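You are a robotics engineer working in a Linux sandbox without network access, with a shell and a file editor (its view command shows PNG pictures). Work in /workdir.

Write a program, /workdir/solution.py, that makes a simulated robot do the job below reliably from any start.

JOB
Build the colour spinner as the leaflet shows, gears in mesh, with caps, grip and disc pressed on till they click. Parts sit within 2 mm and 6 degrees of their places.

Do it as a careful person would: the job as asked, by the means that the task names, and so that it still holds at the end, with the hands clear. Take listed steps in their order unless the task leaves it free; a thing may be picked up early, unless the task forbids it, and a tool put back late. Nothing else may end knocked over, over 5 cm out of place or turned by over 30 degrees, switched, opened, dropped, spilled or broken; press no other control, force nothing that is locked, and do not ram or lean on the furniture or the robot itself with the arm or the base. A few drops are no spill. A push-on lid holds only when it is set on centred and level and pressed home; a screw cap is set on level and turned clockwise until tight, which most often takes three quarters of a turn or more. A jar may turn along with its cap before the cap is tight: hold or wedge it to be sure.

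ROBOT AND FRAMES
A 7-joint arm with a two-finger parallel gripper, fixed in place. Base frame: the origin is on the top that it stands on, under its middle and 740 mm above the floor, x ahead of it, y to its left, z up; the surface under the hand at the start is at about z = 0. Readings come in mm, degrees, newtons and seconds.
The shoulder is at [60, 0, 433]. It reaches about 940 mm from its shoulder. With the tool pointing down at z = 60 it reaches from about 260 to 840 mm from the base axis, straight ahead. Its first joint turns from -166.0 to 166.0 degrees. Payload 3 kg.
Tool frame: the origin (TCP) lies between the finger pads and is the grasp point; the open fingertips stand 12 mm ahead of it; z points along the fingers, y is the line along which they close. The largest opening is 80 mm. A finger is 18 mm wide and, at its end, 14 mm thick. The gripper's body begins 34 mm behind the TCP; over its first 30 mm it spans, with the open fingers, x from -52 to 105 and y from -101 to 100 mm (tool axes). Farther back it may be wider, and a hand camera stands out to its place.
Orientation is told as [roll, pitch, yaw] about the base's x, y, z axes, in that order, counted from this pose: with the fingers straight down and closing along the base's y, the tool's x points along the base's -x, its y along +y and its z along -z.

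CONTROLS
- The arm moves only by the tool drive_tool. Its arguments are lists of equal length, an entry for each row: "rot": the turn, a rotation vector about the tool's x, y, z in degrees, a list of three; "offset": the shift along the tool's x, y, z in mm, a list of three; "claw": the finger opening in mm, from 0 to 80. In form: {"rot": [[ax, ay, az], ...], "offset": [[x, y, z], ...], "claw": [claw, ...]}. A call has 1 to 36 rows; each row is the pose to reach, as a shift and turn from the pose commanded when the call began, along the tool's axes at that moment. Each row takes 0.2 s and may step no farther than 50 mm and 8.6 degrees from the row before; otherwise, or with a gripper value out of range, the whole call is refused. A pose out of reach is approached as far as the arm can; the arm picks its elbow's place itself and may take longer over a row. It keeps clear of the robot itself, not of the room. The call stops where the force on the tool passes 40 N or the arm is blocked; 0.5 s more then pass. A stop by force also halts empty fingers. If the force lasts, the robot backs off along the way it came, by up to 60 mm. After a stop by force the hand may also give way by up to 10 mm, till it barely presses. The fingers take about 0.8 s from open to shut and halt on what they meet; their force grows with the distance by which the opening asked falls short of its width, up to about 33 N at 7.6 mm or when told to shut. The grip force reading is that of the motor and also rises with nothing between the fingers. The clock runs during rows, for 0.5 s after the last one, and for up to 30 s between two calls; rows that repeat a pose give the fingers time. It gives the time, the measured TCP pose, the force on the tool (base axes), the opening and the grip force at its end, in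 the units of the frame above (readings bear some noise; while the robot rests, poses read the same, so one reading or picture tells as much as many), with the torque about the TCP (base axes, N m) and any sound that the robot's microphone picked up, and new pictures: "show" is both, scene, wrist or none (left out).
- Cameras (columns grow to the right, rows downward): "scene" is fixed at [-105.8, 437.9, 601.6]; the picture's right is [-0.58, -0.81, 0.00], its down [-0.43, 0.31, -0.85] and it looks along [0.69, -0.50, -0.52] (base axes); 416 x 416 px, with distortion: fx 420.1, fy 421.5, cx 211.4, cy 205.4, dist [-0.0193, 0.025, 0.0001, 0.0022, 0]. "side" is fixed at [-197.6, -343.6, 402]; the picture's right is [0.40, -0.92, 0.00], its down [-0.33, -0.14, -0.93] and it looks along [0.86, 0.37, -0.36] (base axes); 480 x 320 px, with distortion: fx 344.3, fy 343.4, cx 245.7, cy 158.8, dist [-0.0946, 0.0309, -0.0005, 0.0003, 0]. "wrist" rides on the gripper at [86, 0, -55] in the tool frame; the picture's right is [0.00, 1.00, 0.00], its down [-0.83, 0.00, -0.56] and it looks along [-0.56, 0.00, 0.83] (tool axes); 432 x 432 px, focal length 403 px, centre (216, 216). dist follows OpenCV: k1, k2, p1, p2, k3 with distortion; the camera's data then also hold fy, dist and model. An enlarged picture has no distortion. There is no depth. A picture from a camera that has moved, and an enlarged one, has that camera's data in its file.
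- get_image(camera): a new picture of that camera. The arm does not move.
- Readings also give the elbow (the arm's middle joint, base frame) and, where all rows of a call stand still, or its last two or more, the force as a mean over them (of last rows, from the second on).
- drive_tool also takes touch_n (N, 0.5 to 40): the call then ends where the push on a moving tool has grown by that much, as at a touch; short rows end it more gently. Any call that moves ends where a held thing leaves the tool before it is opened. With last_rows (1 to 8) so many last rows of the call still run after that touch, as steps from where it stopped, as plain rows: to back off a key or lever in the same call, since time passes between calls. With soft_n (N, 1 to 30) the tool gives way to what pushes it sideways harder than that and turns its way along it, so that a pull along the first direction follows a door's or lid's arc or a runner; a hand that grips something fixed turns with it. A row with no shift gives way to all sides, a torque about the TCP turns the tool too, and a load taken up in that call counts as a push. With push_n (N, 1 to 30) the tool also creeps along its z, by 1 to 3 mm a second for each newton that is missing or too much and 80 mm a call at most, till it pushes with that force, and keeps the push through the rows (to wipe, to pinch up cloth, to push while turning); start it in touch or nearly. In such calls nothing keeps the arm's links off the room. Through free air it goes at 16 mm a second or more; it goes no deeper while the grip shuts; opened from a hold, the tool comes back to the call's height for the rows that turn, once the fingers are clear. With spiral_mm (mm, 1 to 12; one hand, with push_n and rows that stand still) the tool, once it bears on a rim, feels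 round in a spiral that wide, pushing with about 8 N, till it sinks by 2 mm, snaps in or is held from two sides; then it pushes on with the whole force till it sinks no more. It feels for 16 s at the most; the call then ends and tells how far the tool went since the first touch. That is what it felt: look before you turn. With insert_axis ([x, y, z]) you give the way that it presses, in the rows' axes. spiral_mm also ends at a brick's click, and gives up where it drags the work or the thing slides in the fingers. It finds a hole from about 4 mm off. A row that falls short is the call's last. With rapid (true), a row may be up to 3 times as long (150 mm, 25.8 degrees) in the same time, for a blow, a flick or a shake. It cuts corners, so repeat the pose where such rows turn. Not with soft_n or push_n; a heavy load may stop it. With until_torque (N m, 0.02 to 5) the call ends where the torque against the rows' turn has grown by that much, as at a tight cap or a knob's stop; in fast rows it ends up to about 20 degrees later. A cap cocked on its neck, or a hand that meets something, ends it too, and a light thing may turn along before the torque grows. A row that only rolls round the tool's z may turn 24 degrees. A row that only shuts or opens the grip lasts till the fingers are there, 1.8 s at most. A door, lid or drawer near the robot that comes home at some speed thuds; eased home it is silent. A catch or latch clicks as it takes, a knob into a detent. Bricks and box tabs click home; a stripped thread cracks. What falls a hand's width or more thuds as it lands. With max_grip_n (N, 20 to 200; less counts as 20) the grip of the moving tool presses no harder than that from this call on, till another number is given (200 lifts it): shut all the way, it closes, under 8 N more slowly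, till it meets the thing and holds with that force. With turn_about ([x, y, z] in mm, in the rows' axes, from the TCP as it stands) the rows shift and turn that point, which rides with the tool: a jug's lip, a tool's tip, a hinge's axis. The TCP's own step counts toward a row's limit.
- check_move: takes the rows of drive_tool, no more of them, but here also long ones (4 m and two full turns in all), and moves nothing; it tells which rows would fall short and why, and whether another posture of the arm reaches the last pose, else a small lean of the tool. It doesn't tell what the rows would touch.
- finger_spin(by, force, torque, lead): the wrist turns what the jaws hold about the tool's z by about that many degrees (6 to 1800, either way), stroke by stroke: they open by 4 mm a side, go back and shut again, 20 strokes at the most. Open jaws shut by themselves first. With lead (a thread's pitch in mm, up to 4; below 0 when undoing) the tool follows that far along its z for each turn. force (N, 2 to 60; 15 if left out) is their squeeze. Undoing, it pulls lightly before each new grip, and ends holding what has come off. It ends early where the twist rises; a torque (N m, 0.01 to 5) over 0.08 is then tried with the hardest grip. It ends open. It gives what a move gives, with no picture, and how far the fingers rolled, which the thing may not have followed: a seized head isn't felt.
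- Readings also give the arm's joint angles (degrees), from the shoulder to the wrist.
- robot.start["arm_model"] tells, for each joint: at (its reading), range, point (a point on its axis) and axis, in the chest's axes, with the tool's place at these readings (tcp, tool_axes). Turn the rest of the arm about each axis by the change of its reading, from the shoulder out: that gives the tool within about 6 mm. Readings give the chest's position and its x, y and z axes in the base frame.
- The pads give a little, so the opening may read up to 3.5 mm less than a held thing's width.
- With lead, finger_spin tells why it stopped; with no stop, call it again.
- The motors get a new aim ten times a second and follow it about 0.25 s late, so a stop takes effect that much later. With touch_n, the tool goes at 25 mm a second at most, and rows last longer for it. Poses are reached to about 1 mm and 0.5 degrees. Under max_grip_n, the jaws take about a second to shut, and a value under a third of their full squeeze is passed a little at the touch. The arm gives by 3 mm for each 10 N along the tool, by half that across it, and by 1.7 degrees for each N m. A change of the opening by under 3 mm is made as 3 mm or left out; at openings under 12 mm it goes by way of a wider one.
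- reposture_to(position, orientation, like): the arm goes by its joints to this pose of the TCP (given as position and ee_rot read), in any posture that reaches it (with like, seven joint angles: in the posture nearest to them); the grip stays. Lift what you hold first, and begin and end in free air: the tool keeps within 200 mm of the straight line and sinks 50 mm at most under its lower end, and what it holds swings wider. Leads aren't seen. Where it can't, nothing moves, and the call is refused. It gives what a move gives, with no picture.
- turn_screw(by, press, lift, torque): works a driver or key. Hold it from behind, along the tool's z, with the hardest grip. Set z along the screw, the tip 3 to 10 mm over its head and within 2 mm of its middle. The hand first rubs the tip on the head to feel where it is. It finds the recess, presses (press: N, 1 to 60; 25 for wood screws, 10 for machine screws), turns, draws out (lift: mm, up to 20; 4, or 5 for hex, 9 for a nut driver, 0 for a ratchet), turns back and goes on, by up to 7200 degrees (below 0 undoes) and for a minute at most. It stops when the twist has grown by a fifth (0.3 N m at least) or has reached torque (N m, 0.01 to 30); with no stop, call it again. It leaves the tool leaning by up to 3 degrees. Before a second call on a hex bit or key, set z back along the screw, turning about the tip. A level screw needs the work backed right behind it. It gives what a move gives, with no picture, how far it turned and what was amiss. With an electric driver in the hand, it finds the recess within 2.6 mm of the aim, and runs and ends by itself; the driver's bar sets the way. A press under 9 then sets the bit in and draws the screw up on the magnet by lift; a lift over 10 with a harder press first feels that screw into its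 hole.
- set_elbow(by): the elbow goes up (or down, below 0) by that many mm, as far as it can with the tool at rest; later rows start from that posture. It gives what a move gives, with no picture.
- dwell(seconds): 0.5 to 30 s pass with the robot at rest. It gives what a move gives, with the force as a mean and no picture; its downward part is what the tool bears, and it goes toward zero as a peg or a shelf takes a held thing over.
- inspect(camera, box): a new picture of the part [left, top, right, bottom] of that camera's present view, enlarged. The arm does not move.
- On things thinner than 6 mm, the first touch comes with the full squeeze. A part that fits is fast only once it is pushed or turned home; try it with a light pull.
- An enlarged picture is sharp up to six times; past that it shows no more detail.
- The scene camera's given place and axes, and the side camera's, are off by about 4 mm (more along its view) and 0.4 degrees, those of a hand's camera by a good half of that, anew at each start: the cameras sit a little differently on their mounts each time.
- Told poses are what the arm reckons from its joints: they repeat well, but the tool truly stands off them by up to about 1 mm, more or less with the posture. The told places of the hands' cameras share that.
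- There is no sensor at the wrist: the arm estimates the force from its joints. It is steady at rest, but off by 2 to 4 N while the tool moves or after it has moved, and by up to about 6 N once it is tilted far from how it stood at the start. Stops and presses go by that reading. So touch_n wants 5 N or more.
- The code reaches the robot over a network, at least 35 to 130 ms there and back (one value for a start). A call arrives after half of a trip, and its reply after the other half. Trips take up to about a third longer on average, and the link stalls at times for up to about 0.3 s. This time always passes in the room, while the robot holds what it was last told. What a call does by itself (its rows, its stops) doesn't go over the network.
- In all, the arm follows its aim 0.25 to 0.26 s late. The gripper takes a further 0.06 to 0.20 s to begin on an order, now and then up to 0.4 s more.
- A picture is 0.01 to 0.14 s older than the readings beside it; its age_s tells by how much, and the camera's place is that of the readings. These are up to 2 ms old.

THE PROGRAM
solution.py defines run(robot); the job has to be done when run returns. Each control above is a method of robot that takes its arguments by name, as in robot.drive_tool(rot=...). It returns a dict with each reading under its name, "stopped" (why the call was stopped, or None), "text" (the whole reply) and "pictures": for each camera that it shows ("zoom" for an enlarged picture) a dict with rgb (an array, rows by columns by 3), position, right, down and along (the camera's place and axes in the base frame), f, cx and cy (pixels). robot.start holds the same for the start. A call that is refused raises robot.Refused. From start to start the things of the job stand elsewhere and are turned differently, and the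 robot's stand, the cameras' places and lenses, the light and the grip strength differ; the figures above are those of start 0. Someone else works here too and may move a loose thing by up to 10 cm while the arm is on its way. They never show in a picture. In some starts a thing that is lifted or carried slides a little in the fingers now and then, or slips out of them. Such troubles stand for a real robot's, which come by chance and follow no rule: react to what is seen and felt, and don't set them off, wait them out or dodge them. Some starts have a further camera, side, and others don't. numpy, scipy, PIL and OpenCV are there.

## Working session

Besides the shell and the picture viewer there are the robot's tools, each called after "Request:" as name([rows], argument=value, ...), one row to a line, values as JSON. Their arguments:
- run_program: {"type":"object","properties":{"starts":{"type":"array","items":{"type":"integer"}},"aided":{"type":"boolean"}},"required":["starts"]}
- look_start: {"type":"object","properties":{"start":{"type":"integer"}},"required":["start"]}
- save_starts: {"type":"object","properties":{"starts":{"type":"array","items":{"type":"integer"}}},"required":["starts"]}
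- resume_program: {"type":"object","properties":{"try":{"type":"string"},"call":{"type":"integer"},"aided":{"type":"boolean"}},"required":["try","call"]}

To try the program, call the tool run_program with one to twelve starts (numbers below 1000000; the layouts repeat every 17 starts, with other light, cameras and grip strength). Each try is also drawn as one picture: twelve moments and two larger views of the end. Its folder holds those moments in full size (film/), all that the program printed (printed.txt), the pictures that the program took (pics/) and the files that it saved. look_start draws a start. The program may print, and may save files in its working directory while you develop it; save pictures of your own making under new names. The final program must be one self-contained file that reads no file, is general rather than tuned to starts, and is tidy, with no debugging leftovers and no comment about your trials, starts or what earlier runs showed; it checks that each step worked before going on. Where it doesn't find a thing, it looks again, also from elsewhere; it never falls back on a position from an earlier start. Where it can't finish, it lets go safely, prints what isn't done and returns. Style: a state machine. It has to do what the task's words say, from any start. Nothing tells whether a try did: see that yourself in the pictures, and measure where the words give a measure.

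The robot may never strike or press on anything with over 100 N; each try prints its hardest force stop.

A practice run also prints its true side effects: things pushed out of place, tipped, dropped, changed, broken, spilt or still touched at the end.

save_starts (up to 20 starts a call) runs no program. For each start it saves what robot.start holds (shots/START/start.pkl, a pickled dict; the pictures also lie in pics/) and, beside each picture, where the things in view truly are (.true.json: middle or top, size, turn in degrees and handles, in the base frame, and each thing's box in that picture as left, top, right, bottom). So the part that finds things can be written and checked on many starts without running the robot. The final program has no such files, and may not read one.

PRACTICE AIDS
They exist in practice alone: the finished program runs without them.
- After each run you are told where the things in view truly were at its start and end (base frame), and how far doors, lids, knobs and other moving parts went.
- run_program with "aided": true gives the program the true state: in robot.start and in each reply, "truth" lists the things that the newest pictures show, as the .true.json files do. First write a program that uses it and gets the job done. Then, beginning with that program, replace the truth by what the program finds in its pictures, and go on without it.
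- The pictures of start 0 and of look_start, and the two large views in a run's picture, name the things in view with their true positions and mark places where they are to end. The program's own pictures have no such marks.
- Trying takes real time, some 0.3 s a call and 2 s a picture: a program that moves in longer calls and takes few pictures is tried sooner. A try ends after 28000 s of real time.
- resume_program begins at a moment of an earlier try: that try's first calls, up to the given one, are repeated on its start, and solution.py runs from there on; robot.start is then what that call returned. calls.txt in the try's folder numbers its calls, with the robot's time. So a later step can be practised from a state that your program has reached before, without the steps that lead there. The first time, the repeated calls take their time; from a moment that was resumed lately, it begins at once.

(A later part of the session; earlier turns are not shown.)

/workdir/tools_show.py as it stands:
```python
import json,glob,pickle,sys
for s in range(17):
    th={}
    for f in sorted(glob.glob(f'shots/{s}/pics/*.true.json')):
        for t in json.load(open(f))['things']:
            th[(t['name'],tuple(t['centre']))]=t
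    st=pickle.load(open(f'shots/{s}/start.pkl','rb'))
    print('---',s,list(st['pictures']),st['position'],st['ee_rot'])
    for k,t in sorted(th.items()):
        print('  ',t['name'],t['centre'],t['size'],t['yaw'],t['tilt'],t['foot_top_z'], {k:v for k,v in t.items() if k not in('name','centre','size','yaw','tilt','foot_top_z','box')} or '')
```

View /workdir/pics/scenes0.png

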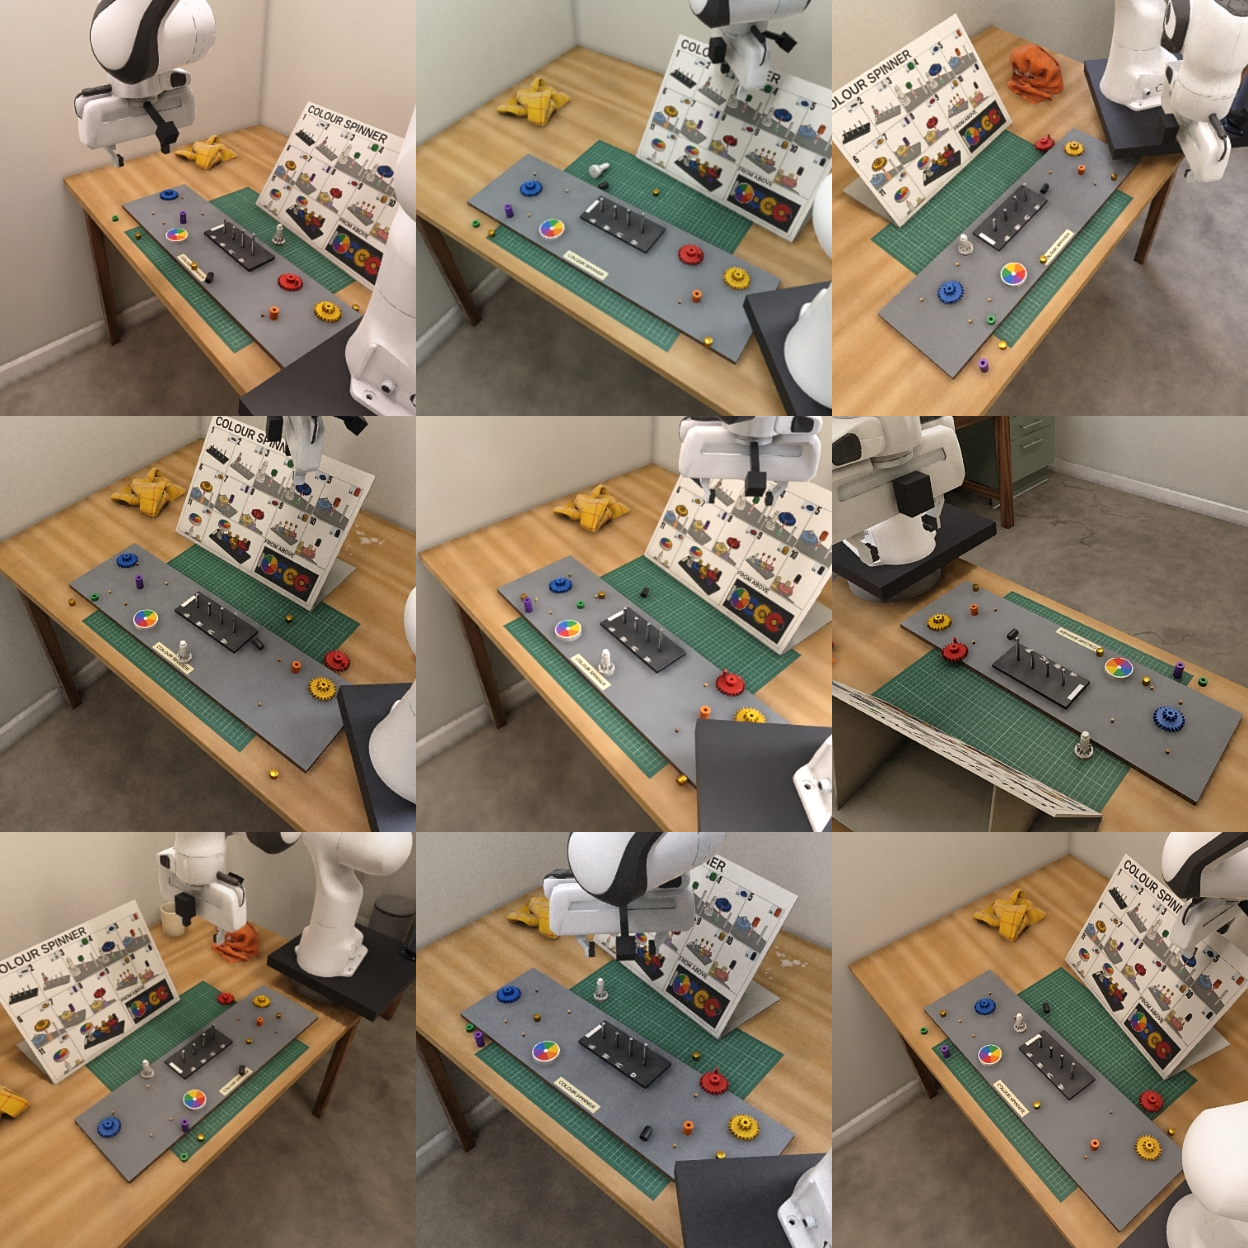

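View /workdir/pics/scenes1.png

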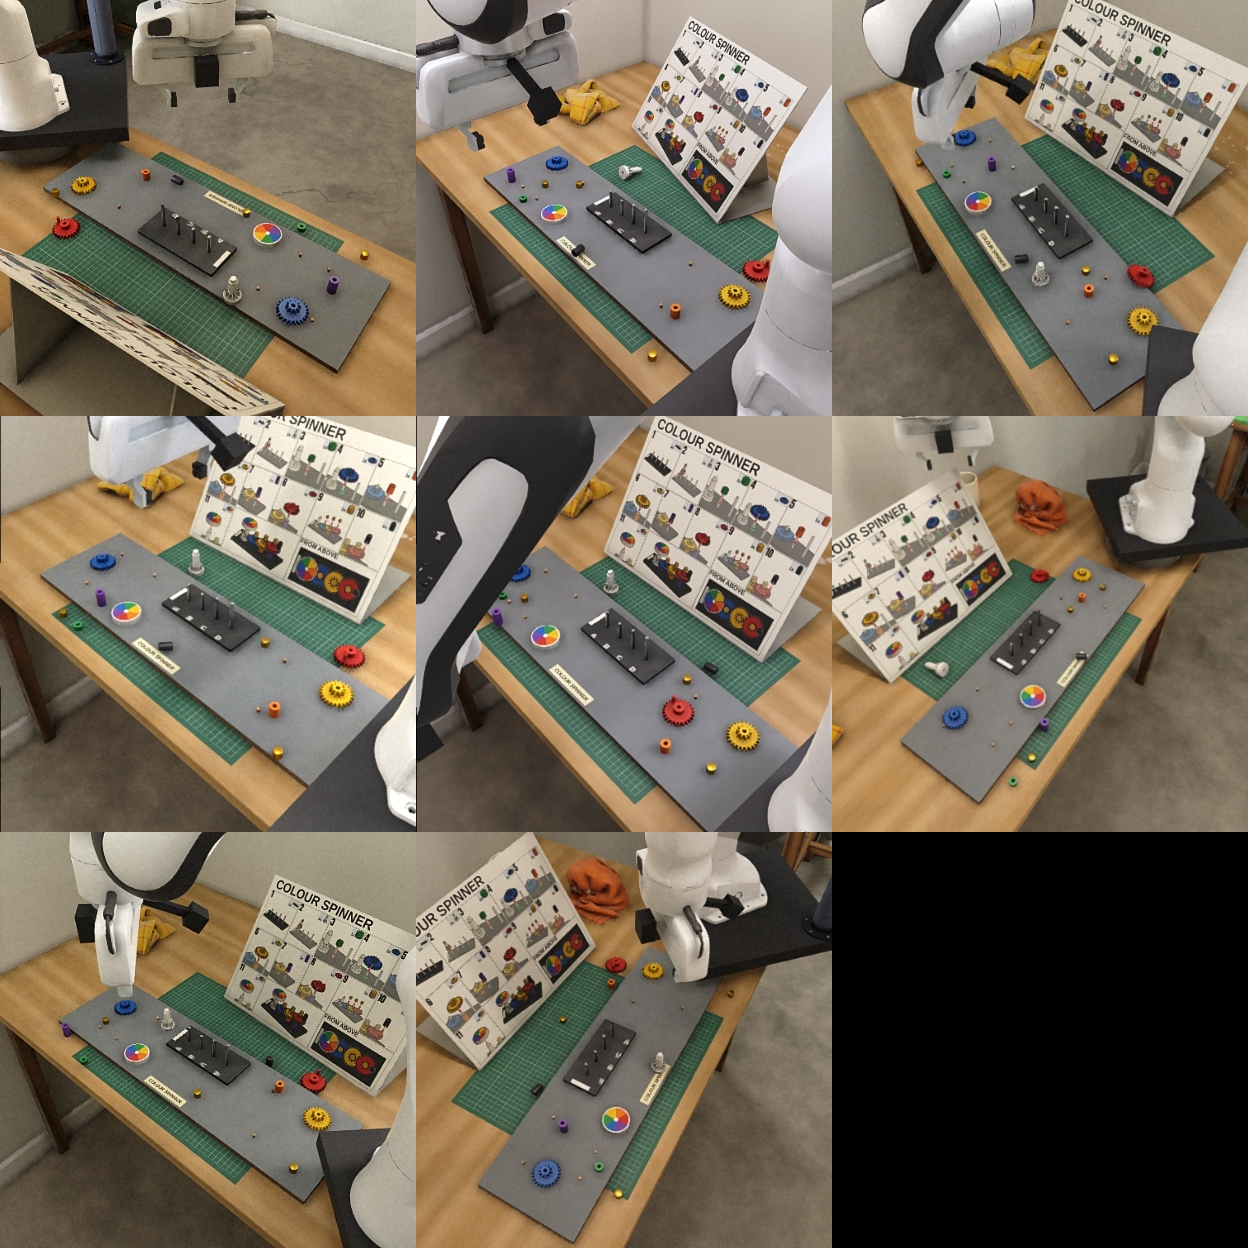

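```bash
cd /workdir; sed -i "s/t\['size'\],t\['yaw'\],t\['tilt'\],t\['foot_top_z'\]/t.get('size'),t.get('yaw'),t.get('tilt'),t.get('foot_top_z')/; s/range(17)/range(14,17)/" tools_show.py; python3 tools_show.py
```

```text
--- 14 ['scene', 'wrist', 'side'] [10.6, -507.0, 305.3] [0.1, 0.0, 0.0]
   axle cap [173.0, -175.0, 19.0] [14.0, 14.0, 13.0] -117.0 0 [12.0, 25.0] 
   axle cap [233.0, -272.0, 19.0] [14.0, 14.0, 13.0] -62.0 0 [12.0, 25.0] 
   axle cap [575.0, -423.0, 7.0] [14.0, 14.0, 13.0] -98.0 0 [0.0, 13.0] 
   colour disc [455.0, -401.0, 18.0] [52.0, 52.0, 11.0] 135.0 0 [12.0, 23.0] 
   colour spinner leaflet [143.0, -612.0, 133.0] [420.0, 193.0, 265.0] 134.0 0 [0.0, 265.0] 
   crank gear [87.0, -323.0, 13.0] [51.0, 51.0, 25.0] 54.0 0 [0.0, 25.0] 
   crank grip [374.0, -279.0, 20.0] [15.0, 15.0, 24.0] -152.0 90 [12.0, 27.0] 
   double gear [117.0, -216.0, 22.0] [51.0, 51.0, 19.0] 135.0 0 [12.0, 31.0] 
   double gear [471.0, -560.0, 22.0] [51.0, 51.0, 19.0] 61.0 0 [12.0, 31.0] 
   gear plate [308.0, -393.0, 46.0] [170.0, 76.0, 67.0] 135.0 0 [12.0, 79.0] 
   long spacer [518.0, -388.0, 15.0] [16.0, 16.0, 30.0] 101.0 0 [0.0, 30.0] 
   medium spacer [203.0, -237.0, 22.0] [16.0, 16.0, 20.0] 55.0 0 [12.0, 32.0] 
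   mug [-304.0, -495.0, 48.0] [116.0, 78.0, 95.0] -175.0 0 [0.0, 95.0] {'handles': [[-358.0, -500.0, 56.0]]}
   orange t-shirt [-204.0, -274.0, 32.0] None None None None {'corners': [[-321.0, -224.0, 8.0], [-305.0, -312.0, 2.0], [-84.0, -294.0, 4.0], [-97.0, -239.0, 4.0]], 'top_z': 111.0, 'own_corners': [[-152.0, -215.0, 1.0], [-196.0, -272.0, 1.0], [-309.0, -239.0, 1.0], [-111.0, -289.0, 1.0]], 'lies_open': 0.2, 'neck': [-279.0, -317.0, 5.0]}
   short spacer [612.0, -463.0, 5.0] [16.0, 16.0, 10.0] 113.0 0 [0.0, 10.0] 
   tall pinion [338.0, -600.0, 11.0] [30.0, 30.0, 51.0] 106.0 102 [-13.0, 34.0] 
--- 15 ['scene', 'wrist', 'side'] [423.8, -237.0, 359.5] [0.0, -0.1, 0.0]
   axle cap [180.0, -117.0, 19.0] [14.0, 14.0, 13.0] -102.0 0 [12.0, 25.0] 
   axle cap [334.0, -287.0, 19.0] [14.0, 14.0, 13.0] 66.0 0 [12.0, 25.0] 
   axle cap [530.0, -509.0, 19.0] [14.0, 14.0, 13.0] -76.0 0 [12.0, 25.0] 
   colour disc [455.0, -401.0, 18.0] [52.0, 52.0, 11.0] 135.0 0 [12.0, 23.0] 
   crank gear [100.0, -313.0, 13.0] [51.0, 51.0, 25.0] -129.0 0 [0.0, 25.0] 
   crank grip [181.0, -368.0, 12.0] [15.0, 15.0, 24.0] -94.0 0 [0.0, 24.0] 
   double gear [117.0, -216.0, 22.0] [51.0, 51.0, 19.0] 135.0 0 [12.0, 31.0] 
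   double gear [488.0, -554.0, 22.0] [51.0, 51.0, 19.0] 56.0 0 [12.0, 31.0] 
   gear plate [308.0, -393.0, 46.0] [170.0, 76.0, 67.0] 135.0 0 [12.0, 79.0] 
   gear project board [336.0, -364.0, 10.0] [660.0, 200.0, 19.0] 135.0 0 [0.0, 19.0] 
   long spacer [614.0, -487.0, 15.0] [16.0, 16.0, 30.0] 124.0 0 [0.0, 30.0] 
   medium spacer [175.0, -291.0, 22.0] [16.0, 16.0, 20.0] 120.0 0 [12.0, 32.0] 
   short spacer [567.0, -401.0, 5.0] [16.0, 16.0, 10.0] 110.0 0 [0.0, 10.0] 
   tall pinion [390.0, -487.0, 38.0] [30.0, 30.0, 51.0] 170.0 0 [12.0, 63.0] 
--- 16 ['scene', 'wrist', 'side'] [271.6, 327.0, 301.7] [0.0, 0.0, 0.0]
   axle cap [65.0, 225.0, 7.0] [14.0, 14.0, 13.0] -129.0 0 [0.0, 13.0] 
   axle cap [433.0, 584.0, 7.0] [14.0, 14.0, 13.0] 58.0 0 [0.0, 13.0] 
   axle cap [447.0, 186.0, 7.0] [14.0, 14.0, 13.0] 86.0 0 [0.0, 13.0] 
   colour disc [401.0, 455.0, 18.0] [52.0, 52.0, 11.0] -135.0 0 [12.0, 23.0] 
   colour spinner leaflet [543.0, 52.0, 133.0] [420.0, 193.0, 265.0] -139.0 0 [0.0, 265.0] 
   crank gear [291.0, 62.0, 13.0] [51.0, 51.0, 25.0] 55.0 0 [0.0, 25.0] 
   crank grip [532.0, 340.0, 8.0] [15.0, 15.0, 24.0] 35.0 90 [0.0, 15.0] 
   double gear [216.0, 117.0, 22.0] [51.0, 51.0, 19.0] -135.0 0 [12.0, 31.0] 
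   double gear [547.0, 515.0, 22.0] [51.0, 51.0, 19.0] 50.0 0 [12.0, 31.0] 
   gear plate [392.0, 308.0, 46.0] [170.0, 76.0, 67.0] -135.0 0 [12.0, 79.0] 
   gear project board [364.0, 336.0, 10.0] [660.0, 200.0, 19.0] -135.0 0 [0.0, 19.0] 
   long spacer [499.0, 442.0, 27.0] [16.0, 16.0, 30.0] 131.0 0 [12.0, 42.0] 
   medium spacer [319.0, 122.0, 10.0] [16.0, 16.0, 20.0] -69.0 0 [0.0, 20.0] 
   short spacer [454.0, 532.0, 17.0] [16.0, 16.0, 10.0] -118.0 0 [12.0, 22.0] 
   tall pinion [286.0, 365.0, 38.0] [30.0, 30.0, 51.0] 141.0 0 [12.0, 63.0] 
```

```bash
cd /workdir; cat > solution.py <<'E'
import numpy as np, cv2
def run(robot):
    def sv(n,p): cv2.imwrite(n+'.png',p['rgb'][...,::-1])
    boxes=[(190,0,400,210)]
    for y in (20,70,120):
        for x in (190,250,310):
            boxes.append((x,y,x+80,y+80))
    for i,b in enumerate(boxes):
        r=robot.inspect(camera='scene',box=list(b))
        p=r['pictures']['zoom']
        print(p['rgb'].shape,{k:v for k,v in p.items() if k!='rgb'})
        print(r['text'])
E
```

```text
(no output)
```

Request:
run_program(starts=[12], aided=true)

```text
start 12: the program ran to its end; ended at 1 s after 10 calls; force stops 0; side effects: none; picture: runs/002_start12/film.png
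truly, at the start (base frame, mm): gear plate middle [495.0, -60.0, 46.0], turned -180.0 degrees; tall pinion middle [620.0, -148.0, 26.0], turned -42.0 degrees; short spacer middle [651.0, 111.0, 5.0], turned 141.0 degrees; medium spacer middle [280.0, 23.0, 22.0], turned 12.0 degrees; long spacer middle [662.0, 50.0, 27.0], turned -66.0 degrees; double gear middle [760.0, -26.0, 22.0], turned -43.0 degrees; double gear middle [235.0, -70.0, 22.0], turned -180.0 degrees; crank gear middle [271.0, -161.0, 13.0], turned 97.0 degrees; axle cap middle [698.0, 111.0, 7.0], turned 121.0 degrees; axle cap middle [382.0, -77.0, 19.0], turned 69.0 degrees; axle cap middle [231.0, 74.0, 19.0], turned -151.0 degrees; crank grip middle [493.0, 46.0, 20.0], turned -79.0 degrees; colour disc middle [605.0, 38.0, 18.0], turned -180.0 degrees; gear project board middle [495.0, -20.0, 10.0], turned -180.0 degrees
truly, at the end (base frame, mm): gear plate middle [495.0, -60.0, 46.0], turned -180.0 degrees; tall pinion middle [620.0, -148.0, 26.0], turned -42.0 degrees; short spacer middle [651.0, 111.0, 5.0], turned 141.0 degrees; medium spacer middle [280.0, 23.0, 22.0], turned 12.0 degrees; long spacer middle [662.0, 50.0, 27.0], turned -66.0 degrees; double gear middle [760.0, -26.0, 22.0], turned -43.0 degrees; double gear middle [235.0, -70.0, 22.0], turned -180.0 degrees; crank gear middle [271.0, -161.0, 13.0], turned 97.0 degrees; axle cap middle [698.0, 111.0, 7.0], turned 121.0 degrees; axle cap middle [382.0, -77.0, 19.0], turned 69.0 degrees; axle cap middle [231.0, 74.0, 19.0], turned -151.0 degrees; crank grip middle [493.0, 46.0, 20.0], turned -79.0 degrees; colour disc middle [605.0, 38.0, 18.0], turned -180.0 degrees; gear project board middle [495.0, -20.0, 10.0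], turned -180.0 degrees
 -0.737 ]), 'along': array([ 0.5177, -0.5246, -0.6759]), 'f': 2790.9, 'cx': 111.8, 'cy': 961.0, 'age_s': 0.076}
5.19 times; it has an f, cx and cy of its own
(416, 416, 3) {'position': array([ -2.6, 432.4, 648.4]), 'right': array([-0.7118, -0.7024,  0.    ]), 'down': array([-0.4747,  0.4811, -0.737 ]), 'along': array([ 0.5177, -0.5246, -0.6759]), 'f': 2793.8, 'cx': -200.0, 'cy': 961.6, 'age_s': 0.126}
5.19 times; it has an f, cx and cy of its own
(416, 416, 3) {'position': array([ -2.6, 432.4, 648.4]), 'right': array([-0.7118, -0.7024,  0.    ]), 'down': array([-0.4747,  0.4811, -0.737 ]), 'along': array([ 0.5177, -0.5246, -0.6759]), 'f': 2793.8, 'cx': -512.0, 'cy': 961.6, 'age_s': 0.063}
5.19 times; it has an f, cx and cy of its own
(416, 416, 3) {'position': array([ -2.6, 432.4, 648.4]), 'right': array([-0.7118, -0.7024,  0.    ]), 'down': array([-0.4747,  0.4811, -0.737 ]), 'along': array([ 0.5177, -0.5246, -0.6759]), 'f': 2793.8, 'cx': 111.6, 'cy': 702.2, 'age_s': 0.123}
5.19 times; it has an f, cx and cy of its own
(416, 416, 3) {'position': array([ -2.6, 432.4, 648.4]), 'right': array([-0.7118, -0.7024,  0.    ]), 'down': array([-0.4747,  0.4811, -0.737 ]), 'along': array([ 0.5177, -0.5246, -0.6759]), 'f': 2796.6, 'cx': -200.7, 'cy': 702.7, 'age_s': 0.116}
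5.20 times; it has an f, cx and cy of its own
(416, 416, 3) {'position': array([ -2.6, 432.4, 648.4]), 'right': array([-0.7118, -0.7024,  0.    ]), 'down': array([-0.4747,  0.4811, -0.737 ]), 'along': array([ 0.5177, -0.5246, -0.6759]), 'f': 2796.6, 'cx': -512.6, 'cy': 702.7, 'age_s': 0.109}
5.20 times; it has an f, cx and cy of its own
(416, 416, 3) {'position': array([ -2.6, 432.4, 648.4]), 'right': array([-0.7118, -0.7024,  0.    ]), 'down': array([-0.4747,  0.4811, -0.737 ]), 'along': array([ 0.5177, -0.5246, -0.6759]), 'f': 2796.6, 'cx': 111.3, 'cy': 443.3, 'age_s': 0.112}
5.20 times; it has an f, cx and cy of its own
(416, 416, 3) {'position': array([ -2.6, 432.4, 648.4]), 'right': array([-0.7118, -0.7024,  0.    ]), 'down': array([-0.4747,  0.4811, -0.737 ]), 'along': array([ 0.5177, -0.5246, -0.6759]), 'f': 2799.5, 'cx': -200.9, 'cy': 443.6, 'age_s': 0.106}
5.20 times; it has an f, cx and cy of its own
(416, 416, 3) {'position': array([ -2.6, 432.4, 648.4]), 'right': array([-0.7118, -0.7024,  0.    ]), 'down': array([-0.4747,  0.4811, -0.737 ]), 'along': array([ 0.5177, -0.5246, -0.6759]), 'f': 2796.6, 'cx': -512.6, 'cy': 443.3, 'age_s': 0.109}
5.20 times; it has an f, cx and cy of its own
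```

```bash
cd /workdir; ls runs/002_start12 runs/002_start12/pics; cat runs/002_start12/calls.txt; python3 -c "
import cv2,glob,numpy as np
f=sorted(glob.glob('runs/002_start12/pics/*zoom*.png'))
ims=[cv2.imread(x) for x in f][1:]
cv2.imwrite('pics/leaf.png',np.vstack([np.hstack(ims[r*3:r*3+3]) for r in range(3)]))
"
```

```text
runs/002_start12:
calls.txt
film
film.png
pics
printed.txt
solution.py

runs/002_start12/pics:
000_scene.json
000_scene.png
000_side.json
000_side.png
000_wrist.json
000_wrist.png
001_zoom.json
001_zoom.png
002_zoom.json
002_zoom.png
003_zoom.json
003_zoom.png
004_zoom.json
004_zoom.png
005_zoom.json
005_zoom.png
006_zoom.json
006_zoom.png
007_zoom.json
007_zoom.png
008_zoom.json
008_zoom.png
009_zoom.json
009_zoom.png
010_zoom.json
010_zoom.png
1 0.0 s inspect
2 0.1 s inspect
3 0.2 s inspect
4 0.2 s inspect
5 0.3 s inspect
6 0.4 s inspect
7 0.4 s inspect
8 0.5 s inspect
9 0.6 s inspect
10 0.6 s inspect
```

View /workdir/pics/leaf.png

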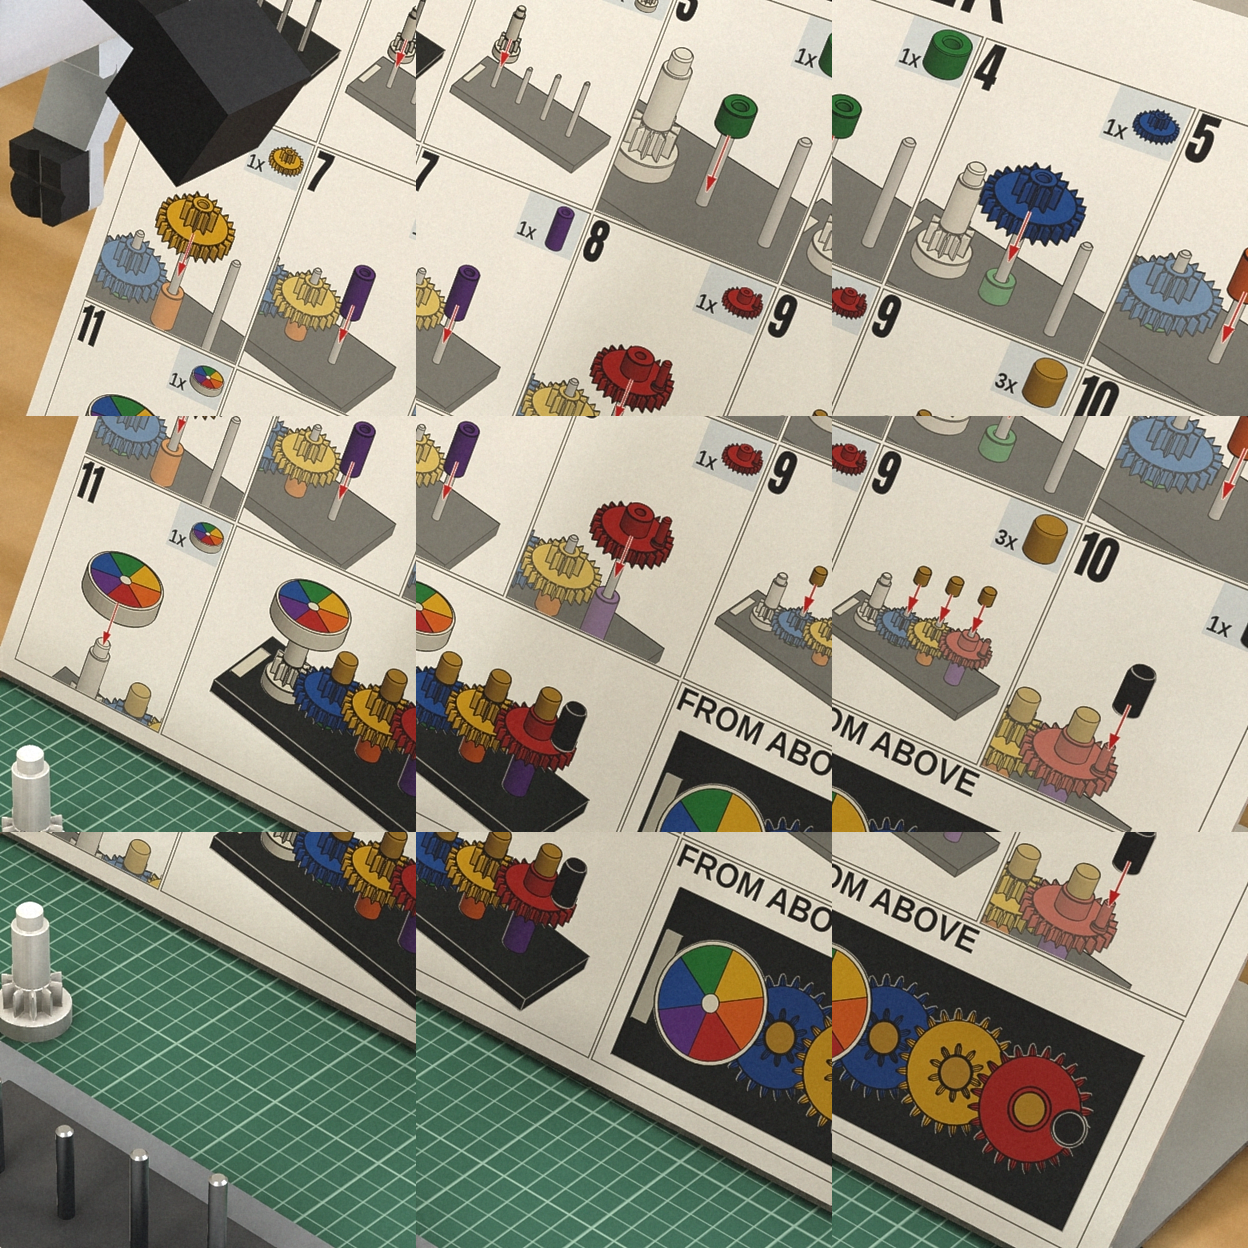

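```bash
cd /workdir; mkdir -p dev; cat > dev/base.py <<'E'
import numpy as np, cv2, pickle, json
from scipy.spatial.transform import Rotation as Rot
R0=np.diag([-1.,1.,-1.])
def rpy(r,p,y): return Rot.from_euler('xyz',[r,p,y],degrees=True).as_matrix()@R0
def torpy(R): return Rot.from_matrix(R@R0).as_euler('xyz',degrees=True)
CAMP=np.array([86.,0,-55]); CAMZ=np.array([-0.562,0,0.827])
class A:
    def __init__(s,robot):
        s.r=robot; s.last=robot.start; s.claw=80.; s.log=[]
        s.p=np.array(s.last['position'],float); s.R=rpy(*s.last['ee_rot'])
        s.cp,s.cR=s.p.copy(),s.R.copy()
    def upd(s,r):
        s.last=r; s.p=np.array(r['position'],float); s.R=rpy(*r['ee_rot'])
        if r.get('stopped'): print('STOP',r['stopped']); s.cp,s.cR=s.p.copy(),s.R.copy()
        return r
    def go(s,p=None,R=None,claw=None,step=40,rstep=8,hold=0,**kw):
        p=s.cp if p is None else np.array(p,float); R=s.cR if R is None else R
        if claw is not None: s.claw=claw
        while True:
            d=s.cR.T@(p-s.cp); w=Rot.from_matrix(s.cR.T@R).as_rotvec(degrees=True)
            n=int(max(1,np.ceil(np.linalg.norm(d)/step),np.ceil(np.linalg.norm(w)/rstep)))
            m=min(n,36-hold); f=[(i+1)/n for i in range(m)]; f+=[f[-1]]*hold
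            s.cp=s.cp+s.cR@d*f[-1]; s.cR=s.cR@Rot.from_rotvec(w*f[-1],degrees=True).as_matrix()
            r=s.upd(s.r.drive_tool(rot=[(w*t).tolist() for t in f],offset=[(d*t).tolist() for t in f],claw=[s.claw]*len(f),**kw))
            if m==n or r['stopped']: return r
    def pr(s,tag=''):
        r=s.last
        print(tag,'t',r['time'],'p',r['position'],'err',np.round(s.p-s.cp,2),'rot',r['ee_rot'],'F',r['contact_force'],'M',r['moment'],'op',r['opening'],'gf',r['grasp_force'],'q',r['joint angles'])
    def lookat(s,X,R,dist):
        return s.go(np.array(X)-R@(CAMP+CAMZ*dist),R)
    def zoom(s,X,rad,name=None):
        c=s.p+s.R@CAMP; v=s.R.T@(np.array(X)-c)
        z=v@CAMZ; u=216+403*v[1]/z; w=216+403*(v@np.array([-0.827,0,-0.562]))/z; h=max(36,403*rad/z)
        u=np.clip(u,h,432-h); w=np.clip(w,h,432-h)
        r=s.r.inspect(camera='wrist',box=[int(u-h),int(w-h),int(u-h)+int(2*h),int(w-h)+int(2*h)])
        p=r['pictures']['zoom']; s.log.append(dict(name=name,pic=p,p=s.p,R=s.R,truth=r.get('truth')))
        return p
    def save(s): pickle.dump(s.log,open('log.pkl','wb'))
E
cat > dev/e1.py <<'E'
def run(robot):
    a=A(robot)
    print(robot.start.keys()); print(robot.start['truth'])
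    T={'pin':([628,-235,14],35),'grip':([489,13,20],18),'disc':([605,-12,18],35),'blue':([755,-120,22],33),'green':([690,8,17],14),'cap':([702,-54,19],14),'plate':([495,-110,46],95),'red':([253,-206,13],33)}
    a.go([500,0,200],rpy(0,0,0)); a.pr()
    for n,(X,rad) in T.items():
        yaw=-30 if n=='red' else 0
        a.lookat(X,rpy(0,0,yaw),200 if n!='plate' else 260); a.pr(n)
        a.zoom(X,rad,n)
    a.go([500,-60,200],rpy(0,0,0),claw=20)
    r=robot.get_image(camera='wrist'); print(r['text'],r.keys())
    robot.inspect(camera='wrist',box=[140,290,282,432])
    a.save()
E
cat dev/base.py dev/e1.py > solution.py
```

```text
(no output)
```

Request:
run_program(starts=[10], aided=true)

```text
start 10: the program ran to its end; ended at 19 s after 20 calls; force stops 0; side effects: none; picture: runs/003_start10/film.png
truly, at the start (base frame, mm): gear plate middle [495.0, -110.0, 46.0], turned -180.0 degrees; tall pinion middle [628.0, -235.0, 11.0], turned 177.0 degrees; short spacer middle [690.0, 8.0, 17.0], turned -167.0 degrees; medium spacer middle [273.0, -20.0, 22.0], turned -166.0 degrees; long spacer middle [767.0, -10.0, 27.0], turned 44.0 degrees; double gear middle [755.0, -120.0, 22.0], turned -180.0 degrees; double gear middle [235.0, -120.0, 22.0], turned -180.0 degrees; crank gear middle [253.0, -206.0, 13.0], turned -112.0 degrees; axle cap middle [702.0, -54.0, 19.0], turned 56.0 degrees; axle cap middle [653.0, -109.0, 19.0], turned -139.0 degrees; axle cap middle [244.0, 56.0, 7.0], turned 29.0 degrees; crank grip middle [489.0, 13.0, 20.0], turned 132.0 degrees; colour disc middle [605.0, -12.0, 18.0], turned -180.0 degrees; gear project board middle [495.0, -70.0, 10.0], turned -180.0 degrees
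truly, at the end (base frame, mm): gear plate middle [495.0, -110.0, 46.0], turned -180.0 degrees; tall pinion middle [628.0, -235.0, 11.0], turned 177.0 degrees; short spacer middle [690.0, 8.0, 17.0], turned -167.0 degrees; medium spacer middle [273.0, -20.0, 22.0], turned -166.0 degrees; long spacer middle [767.0, -10.0, 27.0], turned 44.0 degrees; double gear middle [755.0, -120.0, 22.0], turned -180.0 degrees; double gear middle [235.0, -120.0, 22.0], turned -180.0 degrees; crank gear middle [253.0, -206.0, 13.0], turned -112.0 degrees; axle cap middle [702.0, -54.0, 19.0], turned 56.0 degrees; axle cap middle [653.0, -109.0, 19.0], turned -139.0 degrees; axle cap middle [244.0, 56.0, 7.0], turned 29.0 degrees; crank grip middle [489.0, 13.0, 20.0], turned 132.0 degrees; colour disc middle [605.0, -12.0, 18.0], turned -180.0 degrees; gear project board middle [495.0, -70.0, 10.0], turned -180.0 degrees; colour spinner leaflet middle [559.0, -403.0, 133.0], turned 163.0 degrees
}, {'name': 'axle cap', 'centre': [702.0, -54.0, 19.0], 'size': [14.0, 14.0, 13.0], 'yaw': 56.0, 'tilt': 0, 'foot_top_z': [12.0, 25.0]}, {'name': 'axle cap', 'centre': [653.0, -109.0, 19.0], 'size': [14.0, 14.0, 13.0], 'yaw': -139.0, 'tilt': 0, 'foot_top_z': [12.0, 25.0]}, {'name': 'axle cap', 'centre': [244.0, 56.0, 7.0], 'size': [14.0, 14.0, 13.0], 'yaw': 29.0, 'tilt': 0, 'foot_top_z': [0.0, 13.0]}, {'name': 'crank grip', 'centre': [489.0, 13.0, 20.0], 'size': [15.0, 15.0, 24.0], 'yaw': 132.0, 'tilt': 90, 'foot_top_z': [12.0, 27.0]}, {'name': 'colour disc', 'centre': [605.0, -12.0, 18.0], 'size': [52.0, 52.0, 11.0], 'yaw': -180.0, 'tilt': 0, 'foot_top_z': [12.0, 23.0]}, {'name': 'gear project board', 'centre': [495.0, -70.0, 10.0], 'size': [660.0, 200.0, 19.0], 'yaw': -180.0, 'tilt': 0, 'foot_top_z':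 [0.0, 19.0]}]
 t 1.6 p [500.4, -0.7, 200.0] err [ 0.4 -0.7  0. ] rot [0.1, 0.2, 0.1] F [-0.1, -0.2, 0.9] M [-0.02, 0.14, 0.03] op 80.0 gf 0.1 q [8.5, 9.3, -8.0, 148.7, 3.7, 22.4, -2.9]
pin t 3.6 p [601.5, -235.6, 124.4] err [-0.1 -0.6  0. ] rot [0.2, 0.1, 0.1] F [0.0, 0.9, 0.3] M [0.21, 0.07, -0.09] op 80.0 gf 0.1 q [-15.4, 37.2, -7.5, 116.0, 10.2, 27.6, -30.5]
grip t 5.9 p [462.4, 13.6, 130.8] err [-0.2  0.6  0.4] rot [-0.1, -0.1, 0.0] F [1.3, -3.3, 1.7] M [0.4, 0.05, -0.14] op 80.0 gf 0.1 q [9.8, 18.8, -5.3, 153.2, 11.3, 8.1, -6.3]
disc t 7.2 p [578.9, -11.9, 128.3] err [ 0.3  0.1 -0.1] rot [0.0, 0.3, 0.1] F [-2.3, -0.7, 0.6] M [0.09, -0.41, -0.12] op 80.0 gf 0.0 q [6.4, 29.2, -6.5, 131.2, 9.3, 20.2, -8.1]
blue t 9.0 p [728.6, -120.3, 132.9] err [ 0.  -0.3  0.5] rot [0.1, 0.2, 0.0] F [0.8, 0.8, 0.9] M [-0.03, 0.24, 0.05] op 80.0 gf 0.0 q [-2.8, 47.4, -8.2, 94.1, 9.7, 39.4, -16.0]
green t 10.5 p [663.5, 7.6, 127.6] err [-0.1 -0.4  0.2] rot [-0.1, -0.1, 0.0] F [0.6, -1.2, 0.7] M [0.27, 0.13, -0.09] op 80.0 gf 0.0 q [8.5, 38.1, -7.4, 113.5, 9.3, 28.8, -5.4]
cap t 11.7 p [675.5, -54.0, 129.8] err [-0.1  0.   0.4] rot [0.2, 0.1, 0.1] F [0.5, 0.2, -0.2] M [0.01, 0.24, 0.1] op 80.0 gf 0.1 q [2.5, 39.6, -7.4, 110.1, 9.4, 31.0, -11.4]
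plate t 13.9 p [434.4, -109.7, 206.2] err [-0.48  0.3   0.18] rot [0.0, -0.1, 0.0] F [3.5, -0.1, 0.5] M [0.13, 0.27, -0.04] op 80.0 gf 0.0 q [-1.5, 2.1, -14.5, 158.0, 1.7, 19.9, -17.6]
red t 16.0 p [230.3, -193.3, 124.2] err [ 0.16 -0.5   0.8 ] rot [-0.2, 0.0, -29.7] F [1.8, 0.2, 1.2] M [0.11, 0.06, -0.18] op 80.0 gf 0.1 q [-65.0, 16.5, 31.6, 170.4, 62.6, -9.9, -67.0]
taken dict_keys(['stopped', 'text', 'taken', 'truth', 'pictures'])
```

```bash
cd /workdir; ls runs/003_start10 runs/003_start10/pics; cat > dev/grid.py <<'E'
import cv2,glob,numpy as np,sys
out=sys.argv[1]; cols=int(sys.argv[2]); sz=int(sys.argv[3]); f=sys.argv[4:]
ims=[]
for x in f:
    i=cv2.imread(x); h,w=i.shape[:2]; k=sz/max(h,w); i=cv2.resize(i,None,fx=k,fy=k,interpolation=cv2.INTER_AREA if k<1 else cv2.INTER_CUBIC)
    c=np.zeros((sz,sz,3),np.uint8); c[:i.shape[0],:i.shape[1]]=i[:sz,:sz]
    cv2.putText(c,x.split('/')[-1][:-4],(3,12),0,0.4,(0,255,255),1); ims.append(c)
while len(ims)%cols: ims.append(ims[0]*0)
cv2.imwrite(out,np.vstack([np.hstack(ims[r:r+cols]) for r in range(0,len(ims),cols)]))
E
python3 dev/grid.py pics/g.png 3 432 runs/003_start10/pics/*zoom.png; head -c 600 runs/003_start10/printed.txt
```

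```text
runs/003_start10:
calls.txt
film
film.png
log.pkl
pics
printed.txt
solution.py

runs/003_start10/pics:
000_scene.json
000_scene.png
000_side.json
000_side.png
000_wrist.json
000_wrist.png
003_zoom.json
003_zoom.png
006_zoom.json
006_zoom.png
008_zoom.json
008_zoom.png
010_zoom.json
010_zoom.png
012_zoom.json
012_zoom.png
015_zoom.json
015_zoom.png
017_zoom.json
017_zoom.png
019_zoom.json
019_zoom.png
022_wrist.json
022_wrist.png
023_zoom.json
023_zoom.png
dict_keys(['stopped', 'text', 'time', 'position', 'ee_rot', 'contact_force', 'moment', 'opening', 'grasp_force', 'joint angles', 'elbow', 'chest position', 'chest axes', 'truth', 'pictures', 'arm_model'])
[{'name': 'gear plate', 'centre': [495.0, -110.0, 46.0], 'size': [170.0, 76.0, 67.0], 'yaw': -180.0, 'tilt': 0, 'foot_top_z': [12.0, 79.0]}, {'name': 'tall pinion', 'centre': [628.0, -235.0, 11.0], 'size': [30.0, 30.0, 51.0], 'yaw': 177.0, 'tilt': 102, 'foot_top_z': [-13.0, 34.0]}, {'name': 'short spacer', 'centre': [690.0, 8.0, 17.0], 'size': [16.0, 16.0, 10.0], 'yaw': -167.0, 'tilt': 0, 'fo
```

View /workdir/pics/g.png

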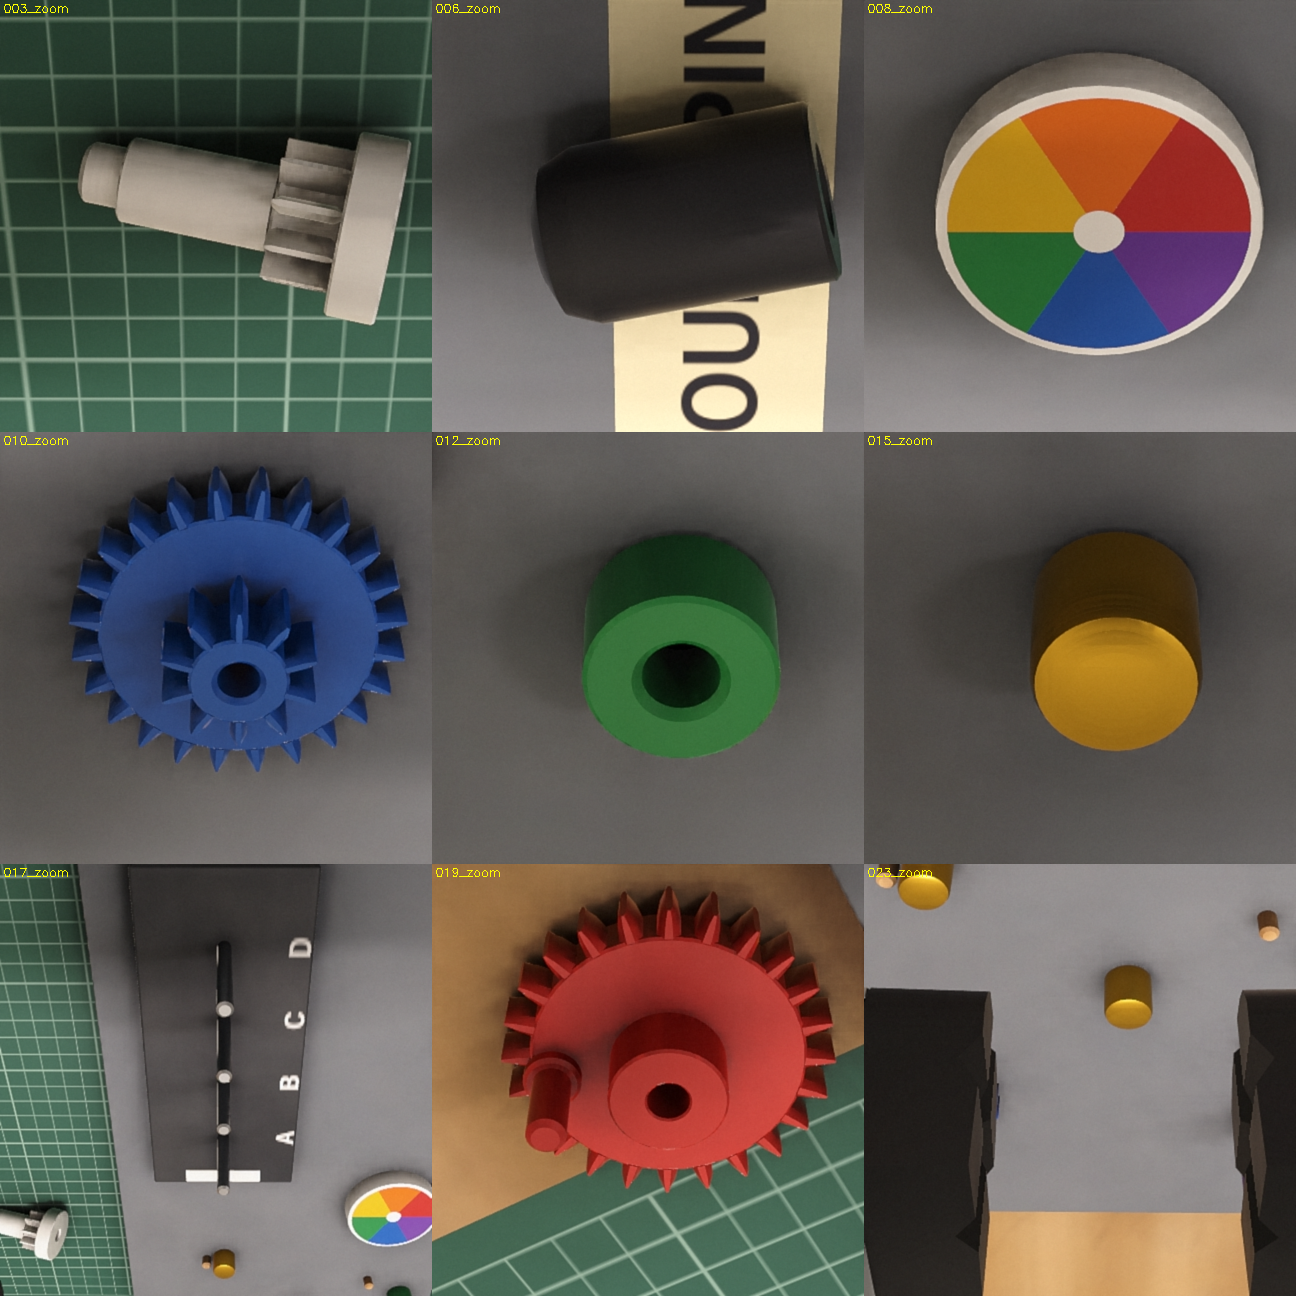

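```bash
cd /workdir; cat > dev/e2.py <<'E'
def czoom(a,cam,X,rad,name):
    c=a.r.start['pictures'][cam]; v=np.array(X)-c['position']; z=v@c['along']
    u=c['cx']+c['f']*(v@c['right'])/z; w=c['cy']+c['f']*(v@c['down'])/z; h=c['f']*rad/z
    H,W=c['rgb'].shape[:2]
    b=[int(max(0,u-h)),int(max(0,w-h)),int(min(W,u+h)),int(min(H,w+h))]
    p=a.r.inspect(camera=cam,box=b)['pictures']['zoom']
    a.log.append(dict(name=name,pic=p,p=a.p,R=a.R))
def run(robot):
    a=A(robot)
    c=robot.start['pictures']['side']['position']
    P=np.array([560,-60,330.])
    d=P-c; yaw=np.degrees(np.arctan2(d[1],d[0]))
    a.go(P,rpy(0,0,yaw-90),claw=30); a.pr()
    czoom(a,'side',P+[0,0,70],140,'handside')
    czoom(a,'side',P+[0,0,15],60,'finger')
    a.go(P,rpy(0,0,yaw),claw=30); a.pr()
    czoom(a,'side',P+[0,0,70],140,'handfront')
    czoom(a,'side',P+[0,0,15],60,'fingerfront')
    c=robot.start['pictures']['scene']['position']
    P=np.array([250,200,380.])
    d=P-c; yaw=np.degrees(np.arctan2(d[1],d[0]))
    a.go(P,rpy(0,0,yaw+60),claw=80); a.pr()
    czoom(a,'scene',P+a.R@[0,-40,0],36,'pad')
    czoom(a,'scene',P+a.R@[0,40,0],36,'pad')
    a.go(P,rpy(0,0,yaw+90),claw=80); a.pr()
    czoom(a,'scene',P+a.R@[0,-40,0],36,'pad')
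    czoom(a,'scene',P+a.R@[0,40,0],36,'pad')
    czoom(a,'scene',P+a.R@[0,0,-50],140,'pad')
    a.save()
E
cat dev/base.py dev/e2.py > solution.py
```

```text
(no output)
```

Request:
run_program(starts=[0])

```text
start 0: the program ran to its end; ended at 11 s after 13 calls; force stops 0; side effects: none; picture: runs/004_start0/film.png
truly, at the start (base frame, mm): gear plate middle [495.0, -60.0, 46.0], turned -180.0 degrees; tall pinion middle [465.0, -159.0, 26.0], turned 89.0 degrees; short spacer middle [780.0, 120.0, 5.0], turned 114.0 degrees; medium spacer middle [286.0, 20.0, 22.0], turned -90.0 degrees; long spacer middle [654.0, -10.0, 27.0], turned -87.0 degrees; double gear middle [787.0, -46.0, 22.0], turned 115.0 degrees; double gear middle [235.0, -70.0, 22.0], turned -180.0 degrees; crank gear middle [335.0, -70.0, 25.0], turned -180.0 degrees; axle cap middle [673.0, 107.0, 7.0], turned 12.0 degrees; axle cap middle [489.0, 65.0, 19.0], turned -26.0 degrees; axle cap middle [215.0, -129.0, 7.0], turned -85.0 degrees; crank grip middle [439.0, 59.0, 20.0], turned -178.0 degrees; colour disc middle [605.0, 38.0, 18.0], turned 180.0 degrees; gear project board middle [495.0, -20.0, 10.0], turned 180.0 degrees
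truly, at the end (base frame, mm): gear plate middle [495.0, -60.0, 46.0], turned -180.0 degrees; tall pinion middle [465.0, -159.0, 26.0], turned 89.0 degrees; short spacer middle [780.0, 120.0, 5.0], turned 114.0 degrees; medium spacer middle [286.0, 20.0, 22.0], turned -90.0 degrees; long spacer middle [654.0, -10.0, 27.0], turned -87.0 degrees; double gear middle [787.0, -46.0, 22.0], turned 115.0 degrees; double gear middle [235.0, -70.0, 22.0], turned -180.0 degrees; crank gear middle [335.0, -70.0, 25.0], turned -180.0 degrees; axle cap middle [673.0, 107.0, 7.0], turned 12.0 degrees; axle cap middle [489.0, 65.0, 19.0], turned -26.0 degrees; axle cap middle [215.0, -129.0, 7.0], turned -85.0 degrees; crank grip middle [439.0, 59.0, 20.0], turned -178.0 degrees; colour disc middle [605.0, 38.0, 18.0], turned 180.0 degrees
 t 2.4 p [559.8, -59.9, 330.0] err [-0.2  0.1  0. ] rot [0.0, 0.4, -69.8] F [-0.5, 3.3, 0.0] M [-0.34, 0.0, -0.07] op 29.8 gf 0.0 q [4.5, 0.5, -11.5, 134.2, 0.6, 45.6, 62.4]
 t 5.7 p [559.8, -59.4, 329.5] err [-0.2  0.6 -0.5] rot [0.2, 0.0, 20.6] F [0.2, 2.2, -1.1] M [-0.27, 0.02, -0.07] op 29.8 gf 0.0 q [3.7, 0.4, -10.6, 134.4, 0.3, 45.3, -27.7]
 t 8.8 p [250.0, 199.9, 379.9] err [-0.  -0.1 -0.1] rot [-0.3, -0.1, 26.0] F [1.8, 0.0, 0.5] M [-0.07, 0.14, -0.05] op 80.1 gf 0.0 q [31.2, -51.4, 16.3, 168.3, 14.0, 62.6, 9.1]
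 t 10.6 p [250.2, 199.9, 379.8] err [ 0.2 -0.1 -0.2] rot [0.1, 0.2, 56.4] F [2.0, 1.1, 1.2] M [-0.13, 0.18, -0.01] op 80.1 gf 0.0 q [37.7, -50.1, 9.3, 168.4, 8.1, 61.8, -16.6]
```

```bash
cd /workdir; python3 dev/grid.py pics/g.png 3 432 runs/004_start0/pics/*zoom.png
```

```text
(no output)
```

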